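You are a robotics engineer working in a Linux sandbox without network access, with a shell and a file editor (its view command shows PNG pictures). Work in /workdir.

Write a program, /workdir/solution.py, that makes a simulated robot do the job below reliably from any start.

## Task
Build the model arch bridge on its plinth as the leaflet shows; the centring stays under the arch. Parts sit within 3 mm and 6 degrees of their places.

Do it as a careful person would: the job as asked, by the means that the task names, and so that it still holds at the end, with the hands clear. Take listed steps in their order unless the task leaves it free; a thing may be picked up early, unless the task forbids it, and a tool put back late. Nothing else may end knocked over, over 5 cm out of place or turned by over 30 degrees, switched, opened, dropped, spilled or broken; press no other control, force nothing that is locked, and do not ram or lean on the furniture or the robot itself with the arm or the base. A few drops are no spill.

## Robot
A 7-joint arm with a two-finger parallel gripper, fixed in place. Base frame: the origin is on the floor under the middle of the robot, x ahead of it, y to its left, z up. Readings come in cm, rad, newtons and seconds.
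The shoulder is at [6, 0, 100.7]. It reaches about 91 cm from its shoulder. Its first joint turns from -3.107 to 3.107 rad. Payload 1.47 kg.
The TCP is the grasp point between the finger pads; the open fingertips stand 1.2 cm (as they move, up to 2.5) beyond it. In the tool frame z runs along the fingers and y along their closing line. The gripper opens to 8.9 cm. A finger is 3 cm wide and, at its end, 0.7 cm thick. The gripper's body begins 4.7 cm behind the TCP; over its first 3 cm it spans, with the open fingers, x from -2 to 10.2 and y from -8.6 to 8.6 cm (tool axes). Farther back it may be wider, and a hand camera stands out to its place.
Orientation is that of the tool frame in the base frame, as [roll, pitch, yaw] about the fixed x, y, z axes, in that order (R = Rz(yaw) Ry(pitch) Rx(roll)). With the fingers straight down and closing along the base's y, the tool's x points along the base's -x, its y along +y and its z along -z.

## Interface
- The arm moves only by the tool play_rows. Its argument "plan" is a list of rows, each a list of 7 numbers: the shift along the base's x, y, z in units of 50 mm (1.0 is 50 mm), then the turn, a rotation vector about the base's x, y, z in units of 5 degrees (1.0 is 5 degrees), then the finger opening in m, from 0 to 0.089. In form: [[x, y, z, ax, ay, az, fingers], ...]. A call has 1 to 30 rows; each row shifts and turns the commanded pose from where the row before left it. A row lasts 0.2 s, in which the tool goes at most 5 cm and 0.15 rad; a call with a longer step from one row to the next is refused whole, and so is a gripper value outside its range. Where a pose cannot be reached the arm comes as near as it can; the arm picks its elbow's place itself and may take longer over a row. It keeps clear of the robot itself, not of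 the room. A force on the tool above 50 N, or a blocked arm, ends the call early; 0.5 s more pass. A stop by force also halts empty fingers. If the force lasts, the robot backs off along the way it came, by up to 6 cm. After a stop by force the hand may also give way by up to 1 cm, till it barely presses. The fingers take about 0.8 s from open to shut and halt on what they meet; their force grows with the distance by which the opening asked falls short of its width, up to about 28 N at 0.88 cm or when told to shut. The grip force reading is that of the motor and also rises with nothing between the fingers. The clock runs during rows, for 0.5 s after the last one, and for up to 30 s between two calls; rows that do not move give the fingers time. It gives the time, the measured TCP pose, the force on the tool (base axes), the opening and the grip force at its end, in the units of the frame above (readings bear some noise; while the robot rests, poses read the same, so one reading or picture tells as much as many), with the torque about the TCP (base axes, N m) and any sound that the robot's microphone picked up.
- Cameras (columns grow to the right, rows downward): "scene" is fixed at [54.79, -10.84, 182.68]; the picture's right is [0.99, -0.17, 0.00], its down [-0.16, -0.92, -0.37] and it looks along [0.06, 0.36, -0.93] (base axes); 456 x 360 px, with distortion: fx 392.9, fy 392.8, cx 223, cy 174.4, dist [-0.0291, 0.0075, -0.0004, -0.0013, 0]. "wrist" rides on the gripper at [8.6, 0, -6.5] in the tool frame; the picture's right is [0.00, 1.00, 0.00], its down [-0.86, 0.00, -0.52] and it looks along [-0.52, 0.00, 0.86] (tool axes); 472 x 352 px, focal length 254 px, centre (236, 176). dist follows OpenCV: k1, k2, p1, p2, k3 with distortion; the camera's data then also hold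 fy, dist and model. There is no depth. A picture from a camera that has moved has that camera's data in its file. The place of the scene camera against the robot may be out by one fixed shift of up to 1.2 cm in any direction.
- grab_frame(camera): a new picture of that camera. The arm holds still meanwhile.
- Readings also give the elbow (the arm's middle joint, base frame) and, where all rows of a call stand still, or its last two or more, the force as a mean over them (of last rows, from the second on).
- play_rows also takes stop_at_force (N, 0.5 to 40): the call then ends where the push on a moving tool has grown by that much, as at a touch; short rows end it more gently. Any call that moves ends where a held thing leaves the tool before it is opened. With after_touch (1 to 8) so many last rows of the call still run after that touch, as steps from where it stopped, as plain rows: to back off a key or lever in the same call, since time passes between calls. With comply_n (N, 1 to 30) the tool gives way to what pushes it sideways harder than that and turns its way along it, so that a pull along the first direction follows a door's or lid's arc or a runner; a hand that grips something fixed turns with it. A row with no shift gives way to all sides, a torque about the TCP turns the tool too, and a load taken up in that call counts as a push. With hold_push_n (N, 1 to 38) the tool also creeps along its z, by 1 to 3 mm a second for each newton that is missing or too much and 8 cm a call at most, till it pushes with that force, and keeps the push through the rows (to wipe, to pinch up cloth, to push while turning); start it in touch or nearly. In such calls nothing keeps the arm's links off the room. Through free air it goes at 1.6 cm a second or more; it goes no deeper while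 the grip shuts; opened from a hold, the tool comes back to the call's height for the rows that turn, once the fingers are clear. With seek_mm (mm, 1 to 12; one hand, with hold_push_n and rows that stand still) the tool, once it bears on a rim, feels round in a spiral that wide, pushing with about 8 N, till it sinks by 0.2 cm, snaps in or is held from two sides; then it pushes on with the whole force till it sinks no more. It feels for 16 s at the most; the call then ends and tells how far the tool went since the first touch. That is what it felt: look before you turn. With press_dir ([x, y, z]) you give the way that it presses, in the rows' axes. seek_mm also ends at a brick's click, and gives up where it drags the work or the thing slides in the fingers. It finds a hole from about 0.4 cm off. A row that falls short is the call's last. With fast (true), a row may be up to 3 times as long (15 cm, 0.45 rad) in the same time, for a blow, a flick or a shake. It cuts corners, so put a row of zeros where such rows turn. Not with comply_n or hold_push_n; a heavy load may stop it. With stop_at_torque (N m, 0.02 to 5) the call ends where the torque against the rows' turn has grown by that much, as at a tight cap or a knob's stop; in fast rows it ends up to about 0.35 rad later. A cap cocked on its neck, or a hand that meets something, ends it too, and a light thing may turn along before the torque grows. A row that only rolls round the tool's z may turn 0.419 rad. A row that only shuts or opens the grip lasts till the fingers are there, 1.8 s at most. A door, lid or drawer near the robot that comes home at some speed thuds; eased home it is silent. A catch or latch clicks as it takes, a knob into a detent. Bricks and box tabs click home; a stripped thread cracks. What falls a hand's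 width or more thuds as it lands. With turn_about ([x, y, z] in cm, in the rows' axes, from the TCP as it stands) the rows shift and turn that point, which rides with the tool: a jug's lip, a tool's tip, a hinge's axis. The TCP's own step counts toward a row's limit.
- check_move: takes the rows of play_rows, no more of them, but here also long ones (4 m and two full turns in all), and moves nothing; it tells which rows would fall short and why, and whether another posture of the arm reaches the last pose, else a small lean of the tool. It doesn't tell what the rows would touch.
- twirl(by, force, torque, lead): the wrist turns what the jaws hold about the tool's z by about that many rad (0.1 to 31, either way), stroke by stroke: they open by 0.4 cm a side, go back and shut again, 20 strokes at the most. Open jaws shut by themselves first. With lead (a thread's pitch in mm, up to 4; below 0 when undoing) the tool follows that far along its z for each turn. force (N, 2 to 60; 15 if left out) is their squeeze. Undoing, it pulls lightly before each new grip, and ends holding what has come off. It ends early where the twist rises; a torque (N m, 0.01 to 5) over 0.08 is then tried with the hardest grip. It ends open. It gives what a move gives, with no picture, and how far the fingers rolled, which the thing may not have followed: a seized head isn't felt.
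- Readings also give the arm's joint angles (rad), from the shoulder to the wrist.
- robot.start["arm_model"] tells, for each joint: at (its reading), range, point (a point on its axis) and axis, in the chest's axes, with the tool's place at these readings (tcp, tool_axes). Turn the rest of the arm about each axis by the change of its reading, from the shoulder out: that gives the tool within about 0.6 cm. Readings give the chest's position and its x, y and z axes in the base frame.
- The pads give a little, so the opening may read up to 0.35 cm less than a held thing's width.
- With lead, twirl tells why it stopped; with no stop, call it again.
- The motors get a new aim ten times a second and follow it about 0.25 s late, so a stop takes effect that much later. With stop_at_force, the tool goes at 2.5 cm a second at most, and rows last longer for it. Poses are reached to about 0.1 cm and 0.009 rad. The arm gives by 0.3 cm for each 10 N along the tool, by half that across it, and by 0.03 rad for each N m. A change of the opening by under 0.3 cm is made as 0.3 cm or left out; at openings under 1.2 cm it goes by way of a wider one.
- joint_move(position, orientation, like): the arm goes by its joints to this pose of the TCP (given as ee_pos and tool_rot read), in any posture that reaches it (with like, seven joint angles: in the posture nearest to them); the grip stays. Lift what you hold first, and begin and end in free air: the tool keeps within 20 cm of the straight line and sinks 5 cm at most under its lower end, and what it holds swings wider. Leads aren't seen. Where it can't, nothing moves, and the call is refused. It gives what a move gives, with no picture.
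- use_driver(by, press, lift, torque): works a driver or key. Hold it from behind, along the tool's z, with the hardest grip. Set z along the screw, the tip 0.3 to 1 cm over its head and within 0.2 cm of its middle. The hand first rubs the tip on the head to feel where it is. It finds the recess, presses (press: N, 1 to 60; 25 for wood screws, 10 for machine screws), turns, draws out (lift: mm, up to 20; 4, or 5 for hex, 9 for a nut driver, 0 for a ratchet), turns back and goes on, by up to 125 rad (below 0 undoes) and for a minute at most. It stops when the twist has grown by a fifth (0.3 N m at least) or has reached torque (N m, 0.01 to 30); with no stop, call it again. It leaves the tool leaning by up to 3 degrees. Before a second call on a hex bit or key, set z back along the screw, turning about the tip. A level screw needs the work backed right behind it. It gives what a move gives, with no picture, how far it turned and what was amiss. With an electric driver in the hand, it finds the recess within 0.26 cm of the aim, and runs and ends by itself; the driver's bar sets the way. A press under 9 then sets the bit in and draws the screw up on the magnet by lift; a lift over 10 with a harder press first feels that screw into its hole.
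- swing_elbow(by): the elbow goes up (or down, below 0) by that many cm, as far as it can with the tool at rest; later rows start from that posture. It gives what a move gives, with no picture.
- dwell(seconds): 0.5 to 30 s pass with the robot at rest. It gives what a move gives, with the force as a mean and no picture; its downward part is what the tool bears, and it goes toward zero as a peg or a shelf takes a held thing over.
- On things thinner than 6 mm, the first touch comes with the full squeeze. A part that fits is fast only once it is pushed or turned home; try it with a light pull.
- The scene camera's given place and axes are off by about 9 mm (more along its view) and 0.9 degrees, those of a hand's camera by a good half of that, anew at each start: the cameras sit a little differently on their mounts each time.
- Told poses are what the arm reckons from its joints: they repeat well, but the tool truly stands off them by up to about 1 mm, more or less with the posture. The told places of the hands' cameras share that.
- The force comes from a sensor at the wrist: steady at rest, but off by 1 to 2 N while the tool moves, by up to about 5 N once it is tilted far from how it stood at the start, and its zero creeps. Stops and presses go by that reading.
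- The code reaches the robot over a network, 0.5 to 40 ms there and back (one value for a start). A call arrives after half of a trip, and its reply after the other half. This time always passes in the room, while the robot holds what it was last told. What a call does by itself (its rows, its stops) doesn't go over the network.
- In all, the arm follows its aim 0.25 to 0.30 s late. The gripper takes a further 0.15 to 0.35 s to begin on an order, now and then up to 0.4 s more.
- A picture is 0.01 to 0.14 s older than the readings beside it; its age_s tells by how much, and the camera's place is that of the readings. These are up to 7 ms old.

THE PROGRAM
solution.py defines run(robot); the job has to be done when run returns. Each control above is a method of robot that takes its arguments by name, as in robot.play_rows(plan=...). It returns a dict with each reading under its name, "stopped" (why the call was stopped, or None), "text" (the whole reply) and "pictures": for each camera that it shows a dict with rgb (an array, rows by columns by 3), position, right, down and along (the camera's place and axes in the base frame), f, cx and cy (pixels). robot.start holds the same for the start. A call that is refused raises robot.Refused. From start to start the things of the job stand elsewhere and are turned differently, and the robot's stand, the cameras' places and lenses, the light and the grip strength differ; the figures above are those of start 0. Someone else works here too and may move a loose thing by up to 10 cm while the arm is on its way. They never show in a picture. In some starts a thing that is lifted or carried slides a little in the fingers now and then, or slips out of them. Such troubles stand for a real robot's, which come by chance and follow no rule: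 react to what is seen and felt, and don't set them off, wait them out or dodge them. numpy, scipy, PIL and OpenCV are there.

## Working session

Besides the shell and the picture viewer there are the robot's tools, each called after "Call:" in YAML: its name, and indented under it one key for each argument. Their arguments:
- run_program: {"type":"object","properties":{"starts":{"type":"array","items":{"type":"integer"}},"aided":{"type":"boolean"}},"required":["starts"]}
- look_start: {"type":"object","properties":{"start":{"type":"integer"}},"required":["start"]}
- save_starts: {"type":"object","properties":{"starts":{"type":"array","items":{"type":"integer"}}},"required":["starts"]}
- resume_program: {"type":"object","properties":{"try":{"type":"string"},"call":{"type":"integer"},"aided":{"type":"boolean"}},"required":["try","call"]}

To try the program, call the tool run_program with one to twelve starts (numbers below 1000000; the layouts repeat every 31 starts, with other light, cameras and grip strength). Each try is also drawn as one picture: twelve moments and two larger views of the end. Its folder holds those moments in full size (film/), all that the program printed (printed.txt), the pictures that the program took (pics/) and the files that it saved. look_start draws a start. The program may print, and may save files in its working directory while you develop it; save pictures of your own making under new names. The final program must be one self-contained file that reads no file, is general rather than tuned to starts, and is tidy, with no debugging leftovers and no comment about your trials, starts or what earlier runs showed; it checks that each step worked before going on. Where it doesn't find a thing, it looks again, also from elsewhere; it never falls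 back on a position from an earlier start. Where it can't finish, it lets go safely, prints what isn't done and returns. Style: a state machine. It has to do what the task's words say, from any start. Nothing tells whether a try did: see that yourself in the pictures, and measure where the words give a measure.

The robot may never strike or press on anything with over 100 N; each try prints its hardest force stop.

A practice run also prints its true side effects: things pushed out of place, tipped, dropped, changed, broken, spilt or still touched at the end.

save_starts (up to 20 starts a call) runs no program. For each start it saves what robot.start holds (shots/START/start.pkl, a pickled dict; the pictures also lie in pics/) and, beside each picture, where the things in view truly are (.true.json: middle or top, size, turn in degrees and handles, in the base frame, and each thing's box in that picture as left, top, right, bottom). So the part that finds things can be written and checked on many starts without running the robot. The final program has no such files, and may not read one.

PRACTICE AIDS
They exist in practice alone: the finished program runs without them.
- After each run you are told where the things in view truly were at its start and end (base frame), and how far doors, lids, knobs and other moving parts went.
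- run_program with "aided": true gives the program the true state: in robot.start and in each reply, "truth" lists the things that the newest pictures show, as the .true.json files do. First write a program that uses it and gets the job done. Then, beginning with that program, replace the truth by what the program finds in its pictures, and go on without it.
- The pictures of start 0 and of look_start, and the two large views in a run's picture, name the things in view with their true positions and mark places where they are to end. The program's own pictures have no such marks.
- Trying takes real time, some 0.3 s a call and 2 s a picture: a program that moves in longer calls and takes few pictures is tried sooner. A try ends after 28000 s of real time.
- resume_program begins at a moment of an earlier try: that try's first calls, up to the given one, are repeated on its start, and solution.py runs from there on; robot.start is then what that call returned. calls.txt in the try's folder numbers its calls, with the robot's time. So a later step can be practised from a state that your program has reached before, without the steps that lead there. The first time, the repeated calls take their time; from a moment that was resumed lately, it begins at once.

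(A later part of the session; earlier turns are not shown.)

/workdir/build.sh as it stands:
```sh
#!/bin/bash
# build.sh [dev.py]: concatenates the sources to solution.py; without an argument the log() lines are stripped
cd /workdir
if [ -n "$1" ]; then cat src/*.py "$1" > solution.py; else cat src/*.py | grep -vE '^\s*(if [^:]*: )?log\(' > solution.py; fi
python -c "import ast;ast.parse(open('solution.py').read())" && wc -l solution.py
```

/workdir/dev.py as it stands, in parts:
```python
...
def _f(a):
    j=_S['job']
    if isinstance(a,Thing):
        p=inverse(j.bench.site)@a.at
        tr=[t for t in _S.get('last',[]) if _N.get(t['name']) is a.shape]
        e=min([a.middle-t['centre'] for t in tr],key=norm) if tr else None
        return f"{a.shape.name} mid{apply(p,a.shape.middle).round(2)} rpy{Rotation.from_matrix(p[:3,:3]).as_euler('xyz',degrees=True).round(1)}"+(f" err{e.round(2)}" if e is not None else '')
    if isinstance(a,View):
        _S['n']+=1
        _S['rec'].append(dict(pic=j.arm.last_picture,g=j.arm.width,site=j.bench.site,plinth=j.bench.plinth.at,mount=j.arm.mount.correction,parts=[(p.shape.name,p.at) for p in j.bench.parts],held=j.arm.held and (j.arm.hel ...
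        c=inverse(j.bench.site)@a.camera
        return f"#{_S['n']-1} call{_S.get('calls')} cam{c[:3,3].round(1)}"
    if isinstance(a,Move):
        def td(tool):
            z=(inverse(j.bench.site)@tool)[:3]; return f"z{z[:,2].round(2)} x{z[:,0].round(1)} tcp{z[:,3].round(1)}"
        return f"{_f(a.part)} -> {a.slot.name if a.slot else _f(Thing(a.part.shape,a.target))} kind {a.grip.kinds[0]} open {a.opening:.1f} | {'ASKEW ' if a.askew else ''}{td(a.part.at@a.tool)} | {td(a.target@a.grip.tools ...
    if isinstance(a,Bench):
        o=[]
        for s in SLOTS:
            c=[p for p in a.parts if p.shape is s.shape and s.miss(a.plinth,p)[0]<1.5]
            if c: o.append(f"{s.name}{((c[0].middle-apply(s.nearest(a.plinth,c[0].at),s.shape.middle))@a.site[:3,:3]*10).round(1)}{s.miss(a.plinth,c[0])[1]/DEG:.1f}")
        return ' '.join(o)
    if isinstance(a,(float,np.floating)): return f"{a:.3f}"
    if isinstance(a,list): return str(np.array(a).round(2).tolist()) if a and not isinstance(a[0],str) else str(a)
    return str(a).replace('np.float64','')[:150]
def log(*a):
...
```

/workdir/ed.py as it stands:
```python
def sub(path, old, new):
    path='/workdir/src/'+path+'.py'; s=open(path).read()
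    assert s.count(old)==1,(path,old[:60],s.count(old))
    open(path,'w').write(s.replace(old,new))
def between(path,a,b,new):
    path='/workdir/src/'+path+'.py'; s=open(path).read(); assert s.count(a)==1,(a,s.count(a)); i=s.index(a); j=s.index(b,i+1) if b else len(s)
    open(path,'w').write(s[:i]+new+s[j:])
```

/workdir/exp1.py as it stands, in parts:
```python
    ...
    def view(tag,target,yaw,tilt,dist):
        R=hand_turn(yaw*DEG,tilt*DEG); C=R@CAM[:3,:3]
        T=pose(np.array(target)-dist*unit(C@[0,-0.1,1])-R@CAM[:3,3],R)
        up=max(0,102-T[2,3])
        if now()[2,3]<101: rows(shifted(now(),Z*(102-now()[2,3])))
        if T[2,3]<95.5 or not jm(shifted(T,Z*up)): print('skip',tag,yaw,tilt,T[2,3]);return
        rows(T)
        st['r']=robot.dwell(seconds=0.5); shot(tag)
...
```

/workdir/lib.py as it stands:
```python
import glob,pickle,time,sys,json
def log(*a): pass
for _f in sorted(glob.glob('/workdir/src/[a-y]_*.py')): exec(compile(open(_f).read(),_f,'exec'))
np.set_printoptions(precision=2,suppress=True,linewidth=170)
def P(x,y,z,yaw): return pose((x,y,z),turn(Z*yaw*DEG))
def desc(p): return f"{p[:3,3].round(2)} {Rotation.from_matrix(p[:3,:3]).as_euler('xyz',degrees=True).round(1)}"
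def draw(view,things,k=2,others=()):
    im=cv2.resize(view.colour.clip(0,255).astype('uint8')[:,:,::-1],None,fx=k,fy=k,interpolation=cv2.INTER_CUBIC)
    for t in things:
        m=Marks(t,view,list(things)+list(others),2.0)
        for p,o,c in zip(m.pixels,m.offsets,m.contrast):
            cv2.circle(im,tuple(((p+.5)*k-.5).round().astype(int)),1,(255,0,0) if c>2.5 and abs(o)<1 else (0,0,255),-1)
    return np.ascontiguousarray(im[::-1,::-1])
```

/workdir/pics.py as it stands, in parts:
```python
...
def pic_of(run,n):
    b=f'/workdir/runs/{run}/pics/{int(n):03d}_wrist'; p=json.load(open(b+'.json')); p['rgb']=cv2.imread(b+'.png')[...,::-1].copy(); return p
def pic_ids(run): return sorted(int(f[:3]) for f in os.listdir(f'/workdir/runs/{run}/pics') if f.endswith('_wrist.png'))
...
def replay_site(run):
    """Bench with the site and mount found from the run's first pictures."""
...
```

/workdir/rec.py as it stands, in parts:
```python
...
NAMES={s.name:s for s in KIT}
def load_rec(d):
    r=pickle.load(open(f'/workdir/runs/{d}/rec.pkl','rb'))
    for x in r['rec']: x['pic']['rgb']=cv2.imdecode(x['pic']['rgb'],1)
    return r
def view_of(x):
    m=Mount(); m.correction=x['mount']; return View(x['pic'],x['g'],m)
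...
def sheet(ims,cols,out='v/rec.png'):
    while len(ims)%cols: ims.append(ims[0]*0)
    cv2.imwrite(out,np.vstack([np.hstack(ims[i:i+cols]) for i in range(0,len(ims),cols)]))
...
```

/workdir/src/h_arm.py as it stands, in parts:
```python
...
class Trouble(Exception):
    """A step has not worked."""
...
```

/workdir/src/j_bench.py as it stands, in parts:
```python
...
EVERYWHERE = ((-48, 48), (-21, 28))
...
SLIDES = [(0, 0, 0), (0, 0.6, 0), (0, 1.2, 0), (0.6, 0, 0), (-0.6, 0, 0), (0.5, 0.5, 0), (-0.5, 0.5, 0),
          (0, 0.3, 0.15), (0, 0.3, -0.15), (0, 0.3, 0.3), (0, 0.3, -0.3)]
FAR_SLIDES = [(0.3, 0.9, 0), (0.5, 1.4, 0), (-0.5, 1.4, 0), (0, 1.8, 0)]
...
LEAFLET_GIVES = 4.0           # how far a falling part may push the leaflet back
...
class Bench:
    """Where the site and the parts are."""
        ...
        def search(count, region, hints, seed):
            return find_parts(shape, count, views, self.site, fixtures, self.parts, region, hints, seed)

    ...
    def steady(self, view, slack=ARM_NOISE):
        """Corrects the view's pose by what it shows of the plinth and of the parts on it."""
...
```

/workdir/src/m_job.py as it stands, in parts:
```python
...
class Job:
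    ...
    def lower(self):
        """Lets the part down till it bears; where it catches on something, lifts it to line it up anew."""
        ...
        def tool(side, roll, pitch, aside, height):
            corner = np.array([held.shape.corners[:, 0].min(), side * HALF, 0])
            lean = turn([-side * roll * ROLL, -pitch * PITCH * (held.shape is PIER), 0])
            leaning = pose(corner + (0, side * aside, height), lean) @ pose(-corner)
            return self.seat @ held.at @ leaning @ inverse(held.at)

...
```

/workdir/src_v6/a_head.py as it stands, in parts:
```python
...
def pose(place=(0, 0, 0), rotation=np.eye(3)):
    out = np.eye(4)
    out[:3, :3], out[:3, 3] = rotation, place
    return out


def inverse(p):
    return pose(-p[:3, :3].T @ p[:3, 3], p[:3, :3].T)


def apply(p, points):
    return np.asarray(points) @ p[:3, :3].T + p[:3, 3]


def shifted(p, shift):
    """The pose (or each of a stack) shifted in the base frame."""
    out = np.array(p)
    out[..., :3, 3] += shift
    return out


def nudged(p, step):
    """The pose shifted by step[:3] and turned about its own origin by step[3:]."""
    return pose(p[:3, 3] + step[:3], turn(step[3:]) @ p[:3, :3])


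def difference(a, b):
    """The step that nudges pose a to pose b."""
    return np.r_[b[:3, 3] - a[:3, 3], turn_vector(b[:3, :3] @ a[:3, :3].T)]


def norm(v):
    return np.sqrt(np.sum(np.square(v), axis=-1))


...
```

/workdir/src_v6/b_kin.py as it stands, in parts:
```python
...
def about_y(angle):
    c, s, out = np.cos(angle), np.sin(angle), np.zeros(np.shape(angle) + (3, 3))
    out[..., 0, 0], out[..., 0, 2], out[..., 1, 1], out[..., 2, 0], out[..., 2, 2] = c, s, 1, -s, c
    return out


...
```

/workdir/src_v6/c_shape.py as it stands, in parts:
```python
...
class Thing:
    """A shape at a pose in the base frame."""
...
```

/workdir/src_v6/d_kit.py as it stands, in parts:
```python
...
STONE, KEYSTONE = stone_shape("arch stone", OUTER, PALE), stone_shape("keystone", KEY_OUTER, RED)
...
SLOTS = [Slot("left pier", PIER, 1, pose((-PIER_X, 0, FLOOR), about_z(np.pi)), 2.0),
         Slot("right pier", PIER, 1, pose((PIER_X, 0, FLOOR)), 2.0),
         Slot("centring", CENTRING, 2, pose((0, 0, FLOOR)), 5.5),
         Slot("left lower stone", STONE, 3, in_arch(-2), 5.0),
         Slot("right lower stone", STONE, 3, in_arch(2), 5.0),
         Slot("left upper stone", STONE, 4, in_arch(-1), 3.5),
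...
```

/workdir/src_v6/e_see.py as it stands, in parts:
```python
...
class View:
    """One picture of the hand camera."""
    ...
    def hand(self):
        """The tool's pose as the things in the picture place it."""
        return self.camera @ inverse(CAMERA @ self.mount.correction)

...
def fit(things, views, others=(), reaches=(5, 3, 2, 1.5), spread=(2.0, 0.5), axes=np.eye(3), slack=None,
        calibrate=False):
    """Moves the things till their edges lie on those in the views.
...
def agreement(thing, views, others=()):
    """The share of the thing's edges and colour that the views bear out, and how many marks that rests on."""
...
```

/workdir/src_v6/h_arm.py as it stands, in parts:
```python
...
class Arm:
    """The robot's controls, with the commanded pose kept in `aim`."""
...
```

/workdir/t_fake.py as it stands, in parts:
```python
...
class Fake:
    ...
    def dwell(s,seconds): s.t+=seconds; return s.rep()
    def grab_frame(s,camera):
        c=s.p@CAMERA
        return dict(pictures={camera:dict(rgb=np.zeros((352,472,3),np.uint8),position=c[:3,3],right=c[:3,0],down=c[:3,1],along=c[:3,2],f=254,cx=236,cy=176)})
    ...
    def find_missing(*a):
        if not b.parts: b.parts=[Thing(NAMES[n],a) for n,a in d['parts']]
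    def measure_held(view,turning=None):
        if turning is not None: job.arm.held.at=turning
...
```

View /workdir/v/rec.png

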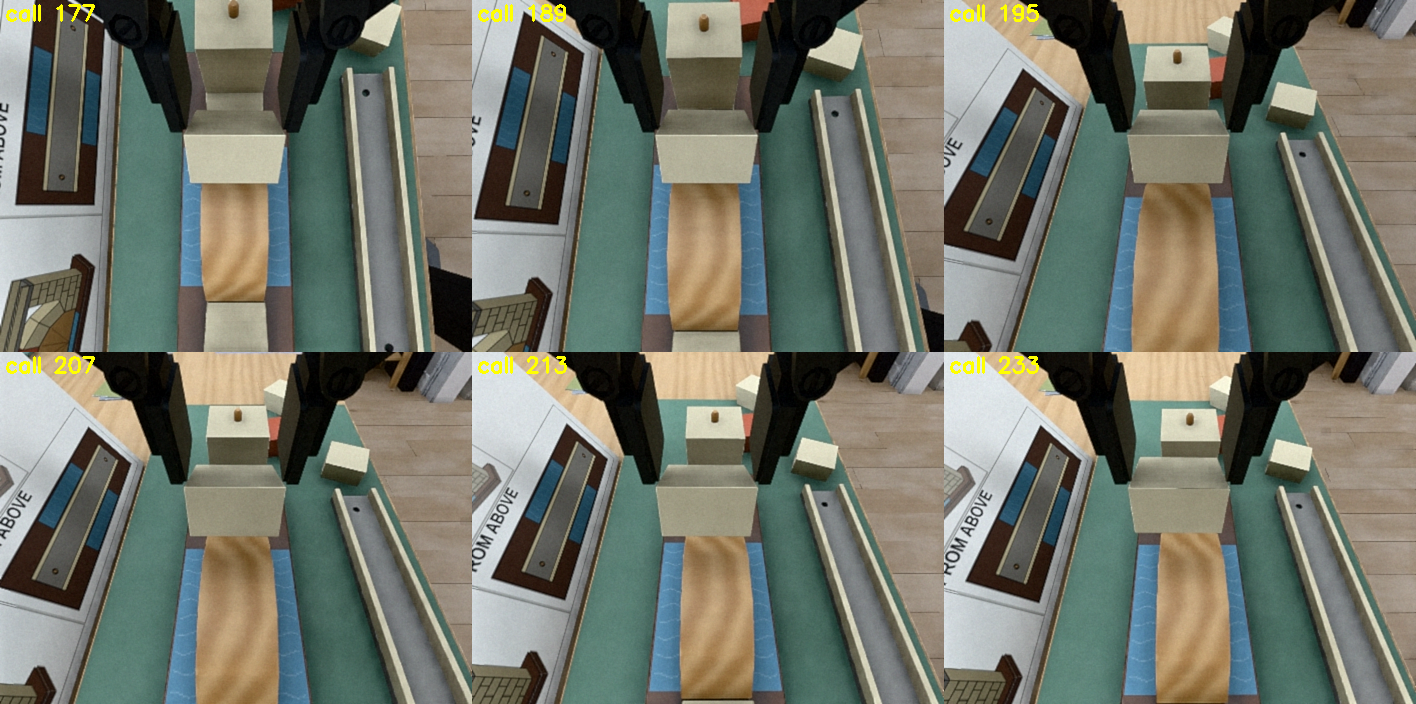

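```bash
cd /workdir; python - <<'E'
import glob,re,numpy as np
for f in sorted(glob.glob('/workdir/runs/01[4-9]*/log.txt')+glob.glob('/workdir/runs/020*/log.txt')):
    part='';st='';pic=''
    for l in open(f):
        if l.startswith('MOVE'): part=l.split(' mid')[0][5:]; ask='ASKEW' in l
        if l.startswith('STATE'): st=l.split()[1]
        if l.startswith('picture'): pic=l.split()[1]
        m=re.match(r'  held \[(.*?)\] \[(.*)\]',l)
        if m:
            d=np.array(m[2].split(),float); sc=list(map(float,m[1].split(',')))
            if (abs(d[4])>0.07 or np.linalg.norm(d[:3])>0.45) and not ask: print(f.split('/')[3],pic,part[-5:],st,'stay',sc[0],'best',max(sc),int(np.argmax(sc)),d[[0,2,4]].round(2))
E
cat > t_held.py <<'E'
from pics import *
import lib
run='021_start500011'; b,views,ids=replay_site(run); m=b.arm.mount
for seed in range(2): b.find_missing(views,EVERYWHERE,2*seed)
ids=pic_ids(run)[1:]; g=[int(l.split()[0]) for l in open(f'runs/{run}/calls.txt') if 'grab_frame' in l]; mp=dict(zip(g,ids))
v=View(pic_of(run,mp[161]),6.2,m)
st=min((p for p in b.parts if p.shape is STONE),key=lambda p:norm(p.middle-v.tool[:3,3]))
fit([st],[v],spread=(0.15,0.02)); print(inverse(v.hand)@st.at)
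b.parts=[Thing(s.shape,b.plinth.at@s.ways[0]) for s in SLOTS[:3]]
v=View(pic_of(run,mp[166]),4.2,m)
b.arm.held=Thing(STONE,inverse(v.hand)@shifted(st.at,3*Z))
lib.log=lambda *a: print(*a) if 'held' in a[0] else None
for c in (166,171,174,177,180,189,192,195,198,207):
    v=View(pic_of(run,mp[c]),4.2,m); b.steady(v); print(c,end=''); b.measure_held(v)
E
OMP_NUM_THREADS=1 timeout 500 python t_held.py | sed 's/np.float64//g; s/[()]//g'
```

```text
015_start1 #15 pier line_up stay 1.0 best 1.0 0 [0.04 0.66 0.01]
015_start1 #143 tring take stay 0.35 best 0.74 3 [0.08 2.37 0.01]
015_start19 #46 stone take stay 0.91 best 0.92 2 [-0.27  0.41  0.06]
015_start76 #46 tring take stay 0.36 best 0.9 3 [0.17 1.98 0.  ]
015_start85 #38 stone line_up stay 0.58 best 0.91 8 [0.18 0.22 0.13]
015_start89 #23 pier line_up stay 0.73 best 0.97 2 [-0.14  0.6  -0.02]
015_start89 #24 pier line_up stay 1.02 best 1.02 0 [0.05 0.54 0.  ]
015_start91 #52 stone line_up stay 0.88 best 0.98 2 [-0.14  0.53  0.01]
017_start1 #20 tring line_up stay 1.0 best 1.0 0 [ 0.04  0.54 -0.  ]
018_start131 #45 stone line_up stay 0.74 best 0.79 9 [-0.06 -0.19 -0.08]
018_start131 #46 stone line_up stay 0.71 best 0.73 10 [0.08 0.13 0.09]
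018_start132 #15 pier line_up stay 0.66 best 0.98 2 [0.04 0.5  0.  ]
018_start132 #70 stone line_up stay 0.87 best 0.89 2 [-0.    0.63  0.  ]
018_start134 #28 tring take stay 1.0 best 1.0 0 [ 0.06  0.02 -0.08]
018_start134 #42 stone line_up stay 0.24 best 0.91 2 [0.64 0.85 0.14]
018_start138 #42 stone line_up stay 0.84 best 0.86 10 [0.45 0.39 0.31]
018_start138 #43 stone line_up stay 0.93 best 0.98 1 [-0.44 -0.23 -0.27]
018_start138 #44 stone line_up stay 0.92 best 0.97 8 [0.35 0.14 0.18]
018_start138 #45 stone line_up stay 0.89 best 0.95 9 [-0.18 -0.13 -0.12]
018_start142 #61 stone line_up stay 0.51 best 0.9 2 [-0.01  0.5  -0.06]
020_start155 #47 stone line_up stay 0.66 best 0.86 10 [0.29 0.44 0.23]
020_start155 #55 stone take stay 1.0 best 1.0 0 [0.02 0.05 0.09]
020_start155 #56 stone line_up stay 0.82 best 0.86 9 [-0.09  0.03 -0.09]
020_start171 #57 stone line_up stay 0.78 best 0.8 1 [0.34 0.14 0.07]
020_start171 #70 stone line_up stay 1.01 best 1.01 0 [0.12 0.25 0.07]
[[-0.86 -0.   -0.5   0.38]
 [-0.    1.   -0.   -0.04]
 [ 0.5  -0.   -0.86  7.92]
 [ 0.    0.    0.    1.  ]]
166  held [0.42, 0.38, 0.35, 0.45, 0.35, 0.7, 0.35, 0.41, 0.32, 0.41, 0.52, 0.45, 0.45, 0.48, 0.35, 0.49] [-0.83  0.    0.15  0.01  0.06 -0.01]
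171  held [0.48, 0.43, 0.44, 0.39, 0.2, 0.44, 0.3, 0.43, 0.57, 0.44, 0.35, 0.43, 0.33, 0.47, 0.63, 0.37] [-1.02  0.08  1.2  -0.    0.04  0.  ]
174  held [0.49, 0.46, 0.43, 0.34, 0.46, 0.46, 0.21, 0.44, 0.52, 0.44, 0.13, 0.63, 0.33, 0.35, 0.46, 0.26] [-0.3  -0.   -0.24  0.   -0.27 -0.  ]
177  held [0.57, 0.53, 0.55, 0.32, 0.53, 0.57, 0.24, 0.55, 0.56, 0.6, 0.59, 0.74] [-0.35 -0.25 -0.34 -0.   -0.43  0.  ]
180  held [0.56, 0.58, 0.36, 0.37, 0.6, 0.45, 0.33, 0.57, 0.41, 0.59, 0.17, 0.55] [-0.12  0.   -0.12  0.   -0.24 -0.  ]
189  held [0.51, 0.53, 0.59, 0.2, 0.59, 0.54, 0.58, 0.7, 0.38, 0.53, 0.32, 0.56, 0.59, 0.1, 0.91, 0.1] [-0.61  0.02  0.87  0.   -0.12 -0.  ]
192  held [0.55, 0.29, 0.3, 0.39, 0.29, 0.6, 0.38, 0.48, 0.28, 0.19, 0.38, 0.77, 0.38, 0.39, 0.38, 0.36] [-0.3   0.   -0.98  0.   -0.29 -0.  ]
195  held [0.94] [ 0.03  0.   -0.04  0.   -0.    0.  ]
198  held [0.92, 0.87, 0.08, 0.12, 0.63, 0.54, 0.08, 0.69, 0.51, 0.83, 0.5, 0.81] [ 0.01  0.   -0.02 -0.   -0.    0.  ]
207  held [0.52, 0.69, 0.35, 0.05, 0.74, 0.35, 0.38, 0.69, 0.69, 0.67, 0.66, 0.67, 0.09, 0.35, 0.22, 0.32] [ 0.02 -0.    0.83 -0.    0.19  0.  ]
```

```bash
cd /workdir; cat > t_held2.py <<'E'
from pics import *
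run='021_start500011'; b,views,ids=replay_site(run); m=b.arm.mount
for seed in range(2): b.find_missing(views,EVERYWHERE,2*seed)
ids=pic_ids(run)[1:]; g=[int(l.split()[0]) for l in open(f'runs/{run}/calls.txt') if 'grab_frame' in l]; mp=dict(zip(g,ids))
v=View(pic_of(run,mp[161]),6.2,m)
st=min((p for p in b.parts if p.shape is STONE),key=lambda p:norm(p.middle-v.tool[:3,3]))
fit([st],[v],spread=(0.15,0.02)); ims=[draw(v,[st],1)]
v=View(pic_of(run,mp[166]),4.2,m); at0=inverse(v.hand)@shifted(st.at,3*Z); mid=apply(at0,STONE.middle); print(mid,agreement(st,[View(pic_of(run,mp[161]),6.2,m)]))
others=[Thing(s.shape,b.plinth.at@s.ways[0]) for s in SLOTS[:3]]+[b.plinth]
for c in (166,171,174,177,207):
    v=View(pic_of(run,mp[c]),4.2,m); out=[]
    for a in np.arange(-0.6,0.61,0.2):
        for x in np.arange(-1.5,1.6,.75):
            for z in np.arange(-.5,2.1,.6):
                t=Thing(STONE,v.hand@pose(mid+(x,0,z),about_y(a))@pose(-mid)@at0); fit([t],[v],others,reaches=(8,5,3,2,1.5),spread=(0.4,0.1,0.4,0.01,0.08,0.01),axes=v.hand[:3,:3])
                at=inverse(v.hand)@t.at; out.append((*agreement(t,[v],others),np.r_[apply(at,STONE.middle)-mid,difference(at0,at)[4]],t))
    out.sort(key=lambda r:-r[0]); modes=[]
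    for o in out:
        if all(norm((o[2]-p[2])*[1,1,1,3])>.3 for p in modes): modes.append(o)
    print(c,' | '.join(f'{o[0]:.2f} n{o[1]:.0f} {o[2][[0,2,3]]}' for o in modes[:4])); ims.append(draw(v,[modes[0][3]],1))
sheet(ims,3)
E
OMP_NUM_THREADS=1 timeout 560 python t_held2.py
```

```text
[-0.26  0.01  2.69] (np.float64(0.921821983416585), 88.0)
166 0.89 n60 [0.95 1.7  0.05] | 0.77 n28 [-0.63  0.44  0.37] | 0.77 n28 [-0.44 -0.07  0.21] | 0.75 n42 [-0.93  0.38  0.56]
171 0.99 n62 [1.06 1.42 0.02] | 0.97 n14 [-2.85  0.42  0.06] | 0.85 n53 [-0.3  -0.88 -0.1 ] | 0.80 n42 [-0.79  0.09  0.56]
174 0.97 n62 [1.05 1.42 0.02] | 0.85 n28 [ 0.02 -0.42  0.35] | 0.82 n42 [-1.41  0.46 -0.1 ] | 0.80 n38 [ 0.04 -0.76  0.21]
177 0.93 n62 [1.05 1.44 0.02] | 0.84 n43 [-0.74 -0.52 -0.28] | 0.82 n45 [-1.07 -0.18 -0.35] | 0.80 n62 [1.31 1.03 0.08]
207 0.95 n62 [1.12 1.47 0.06] | 0.88 n28 [-2.3   0.07  0.08] | 0.80 n50 [-2.45  2.06  0.12] | 0.75 n46 [-0.97 -0.2  -0.21]
```

View /workdir/v/rec.png

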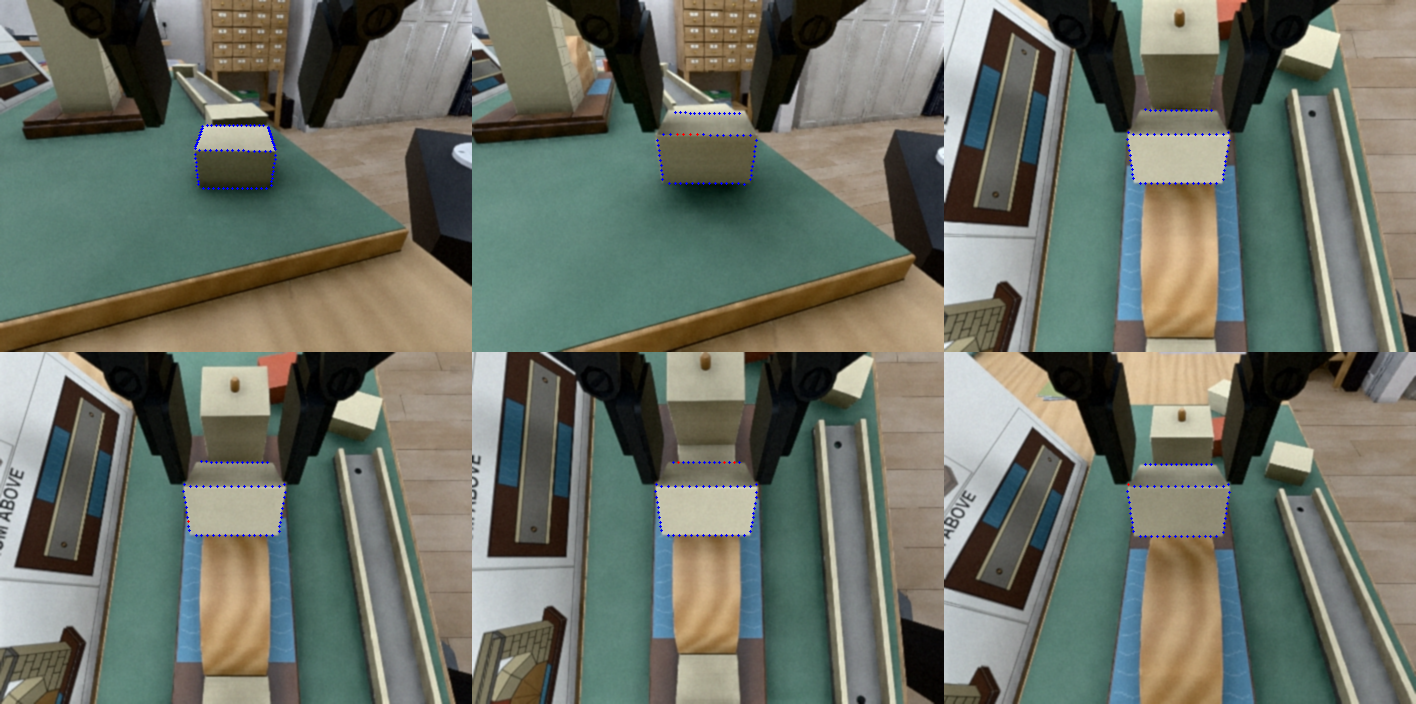

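```bash
cd /workdir; python - <<'E'
from ed import *
between('j_bench','    def measure_held(self',None,'''    def measure_held(self, view, turning=None):
        """Finds how the held part sits in the fingers.

        It has most likely stayed put; else it has slid and turned between the pads, or been `turning` as they shut.
        """
        held, hand, others = self.arm.held, view.hand, self.parts + [self.plinth]

        def tried(start, spread, bonus=0.0):
            """The rank, the agreement and the pose of a fit; one that rests on few marks ranks lower."""
            part = Thing(held.shape, hand @ start)
            fit([part], [view], others, reaches=(8, 5, 3, 2, 1.5), spread=spread, axes=hand[:3, :3])
            score, marks = agreement(part, [view], others)
            return score * marks / (marks + 8) + bonus, score, inverse(hand) @ part.at

        def slid(start, slides):
            centre = apply(start, held.shape.middle) * Z
            return [tried(pose(centre + (x, 0, z), about_y(angle)) @ pose(-centre) @ start,
                          (0.4, 0.1, 0.4, 0.01, 0.08, 0.01), -0.2 * abs(angle)) for x, z, angle in slides]

        rivals = [tried(held.at, (0.1, 0.1, 0.1, 0.01, 0.02, 0.01), 0.05)]
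        sinkings = [(-drop * hand[2, 0], -drop * hand[2, 2], 0) for drop in np.arange(0.6, 3.1, 0.4)]
        if turning is not None:
            rivals += [tried(nudged(held.at, part * difference(held.at, turning)), (0.4, 0.1))
                       for part in np.linspace(0, 1, 7)] + slid(turning, SLIDES + FAR_SLIDES + sinkings)
        elif rivals[0][1] < 0.88:
            rivals += slid(held.at, SLIDES + sinkings)
        _, score, at = max(rivals, key=lambda rival: rival[0])
        log("  held", [round(r[1], 2) for r in rivals], difference(held.at, at))
        if score < 0.45:
            raise Trouble(f"the {held.shape.name} isn't seen in the fingers")
        held.at = at
''')
E
cat > t_held3.py <<'E'
from pics import *
import lib
C={'015_start1':[15,143],'015_start19':[46],'015_start76':[46],'015_start85':[38],'015_start89':[23],'015_start91':[52],'018_start131':[45,46],'018_start132':[15,70],'018_start134':[42],'018_start138':[42],'018_start142':[61],'020_start155':[47,56],'020_start171':[57]}
TN={'pier':'bridge pier','centring':'arch centring'}
for run,ks in C.items():
    r=load_rec(run)['rec']
    for k in ks:
        x=r[k]; v=view_of(x)
        class A: held=Thing(NAMES[x['held'][0]],x['held'][1])
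        b=Bench(A); b.site=x['site']; b.plinth.at=x['plinth']; b.parts=[Thing(NAMES[n],a) for n,a in x['parts']]
        b.steady(v); b.measure_held(v); tr=[t['centre'] for t in x['truth'] if t['name']==TN.get(x['held'][0],x['held'][0])]
        e=lambda at:min(norm(apply(v.hand@at,A.held.shape.middle)-c) for c in tr)
        old=r[k+1]['held']
        print(run,k,x['held'][0],'err before %.2f old %.2f new %.2f'%(e(x['held'][1]),e(old[1]) if old else -1,e(A.held.at)),'turn %.2f'%difference(x['held'][1],A.held.at)[4])
E
(OMP_NUM_THREADS=1 timeout 500 python t_held3.py) & (OMP_NUM_THREADS=1 timeout 500 python t_held.py | sed 's/np.float64//g; s/[()]//g; s/\[[0-9., ]*\]//' | tail -10 > f1.txt); wait; cat f1.txt
```

```text
015_start1 15 pier err before 0.87 old 0.26 new 0.26 turn 0.01
015_start1 143 centring err before 2.67 old -1.00 new 0.39 turn -0.00
015_start19 46 arch stone err before 0.10 old 0.62 new 0.21 turn -0.01
015_start76 46 centring err before 1.98 old -1.00 new 0.09 turn 0.00
015_start85 38 arch stone err before 0.13 old 0.14 new 0.16 turn 0.11
015_start89 23 pier err before 0.69 old 0.18 new 0.18 turn -0.02
015_start91 52 arch stone err before 0.54 old 0.15 new 0.15 turn 0.01
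018_start131 45 arch stone err before 0.13 old 0.39 new 0.39 turn -0.09
018_start131 46 arch stone err before 0.44 old 0.24 new 0.38 turn 0.02
018_start132 15 pier err before 0.47 old 0.14 new 0.14 turn 0.00
018_start132 70 keystone err before 0.46 old 0.26 new 0.04 turn 0.07
018_start134 42 arch stone err before 1.28 old 0.17 new 0.17 turn 0.14
018_start138 42 arch stone err before 0.08 old 0.14 new 0.14 turn 0.31
018_start142 61 arch stone err before 0.52 old 0.33 new 0.33 turn -0.06
020_start155 47 arch stone err before 0.13 old 0.33 new 0.31 turn 0.21
020_start155 56 arch stone err before 0.23 old 0.14 new 0.26 turn 0.03
020_start171 57 arch stone err before 0.37 old 0.16 new 0.15 turn 0.07
166  held  [ 0.99 -0.04  1.69 -0.    0.04 -0.  ]
171  held  [ 0.08  0.03 -0.26 -0.   -0.02 -0.  ]
174  held  [ 0.01  0.   -0.01 -0.   -0.   -0.  ]
177  held  [-0.    0.    0.01  0.    0.   -0.  ]
180  held  [ 0. -0.  0.  0.  0.  0.]
189  held  [-0.01  0.   -0.02 -0.   -0.   -0.  ]
192  held  [ 0.01 -0.01 -0.02  0.    0.   -0.  ]
195  held  [-0.    0.    0.01 -0.   -0.   -0.  ]
198  held  [-0.  0.  0. -0. -0. -0.]
207  held  [ 0.11 -0.01  0.05 -0.    0.04 -0.  ]
```

```bash
cd /workdir
./build.sh dev.py; cp -r src src_v7
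```

```text
2126 solution.py
```

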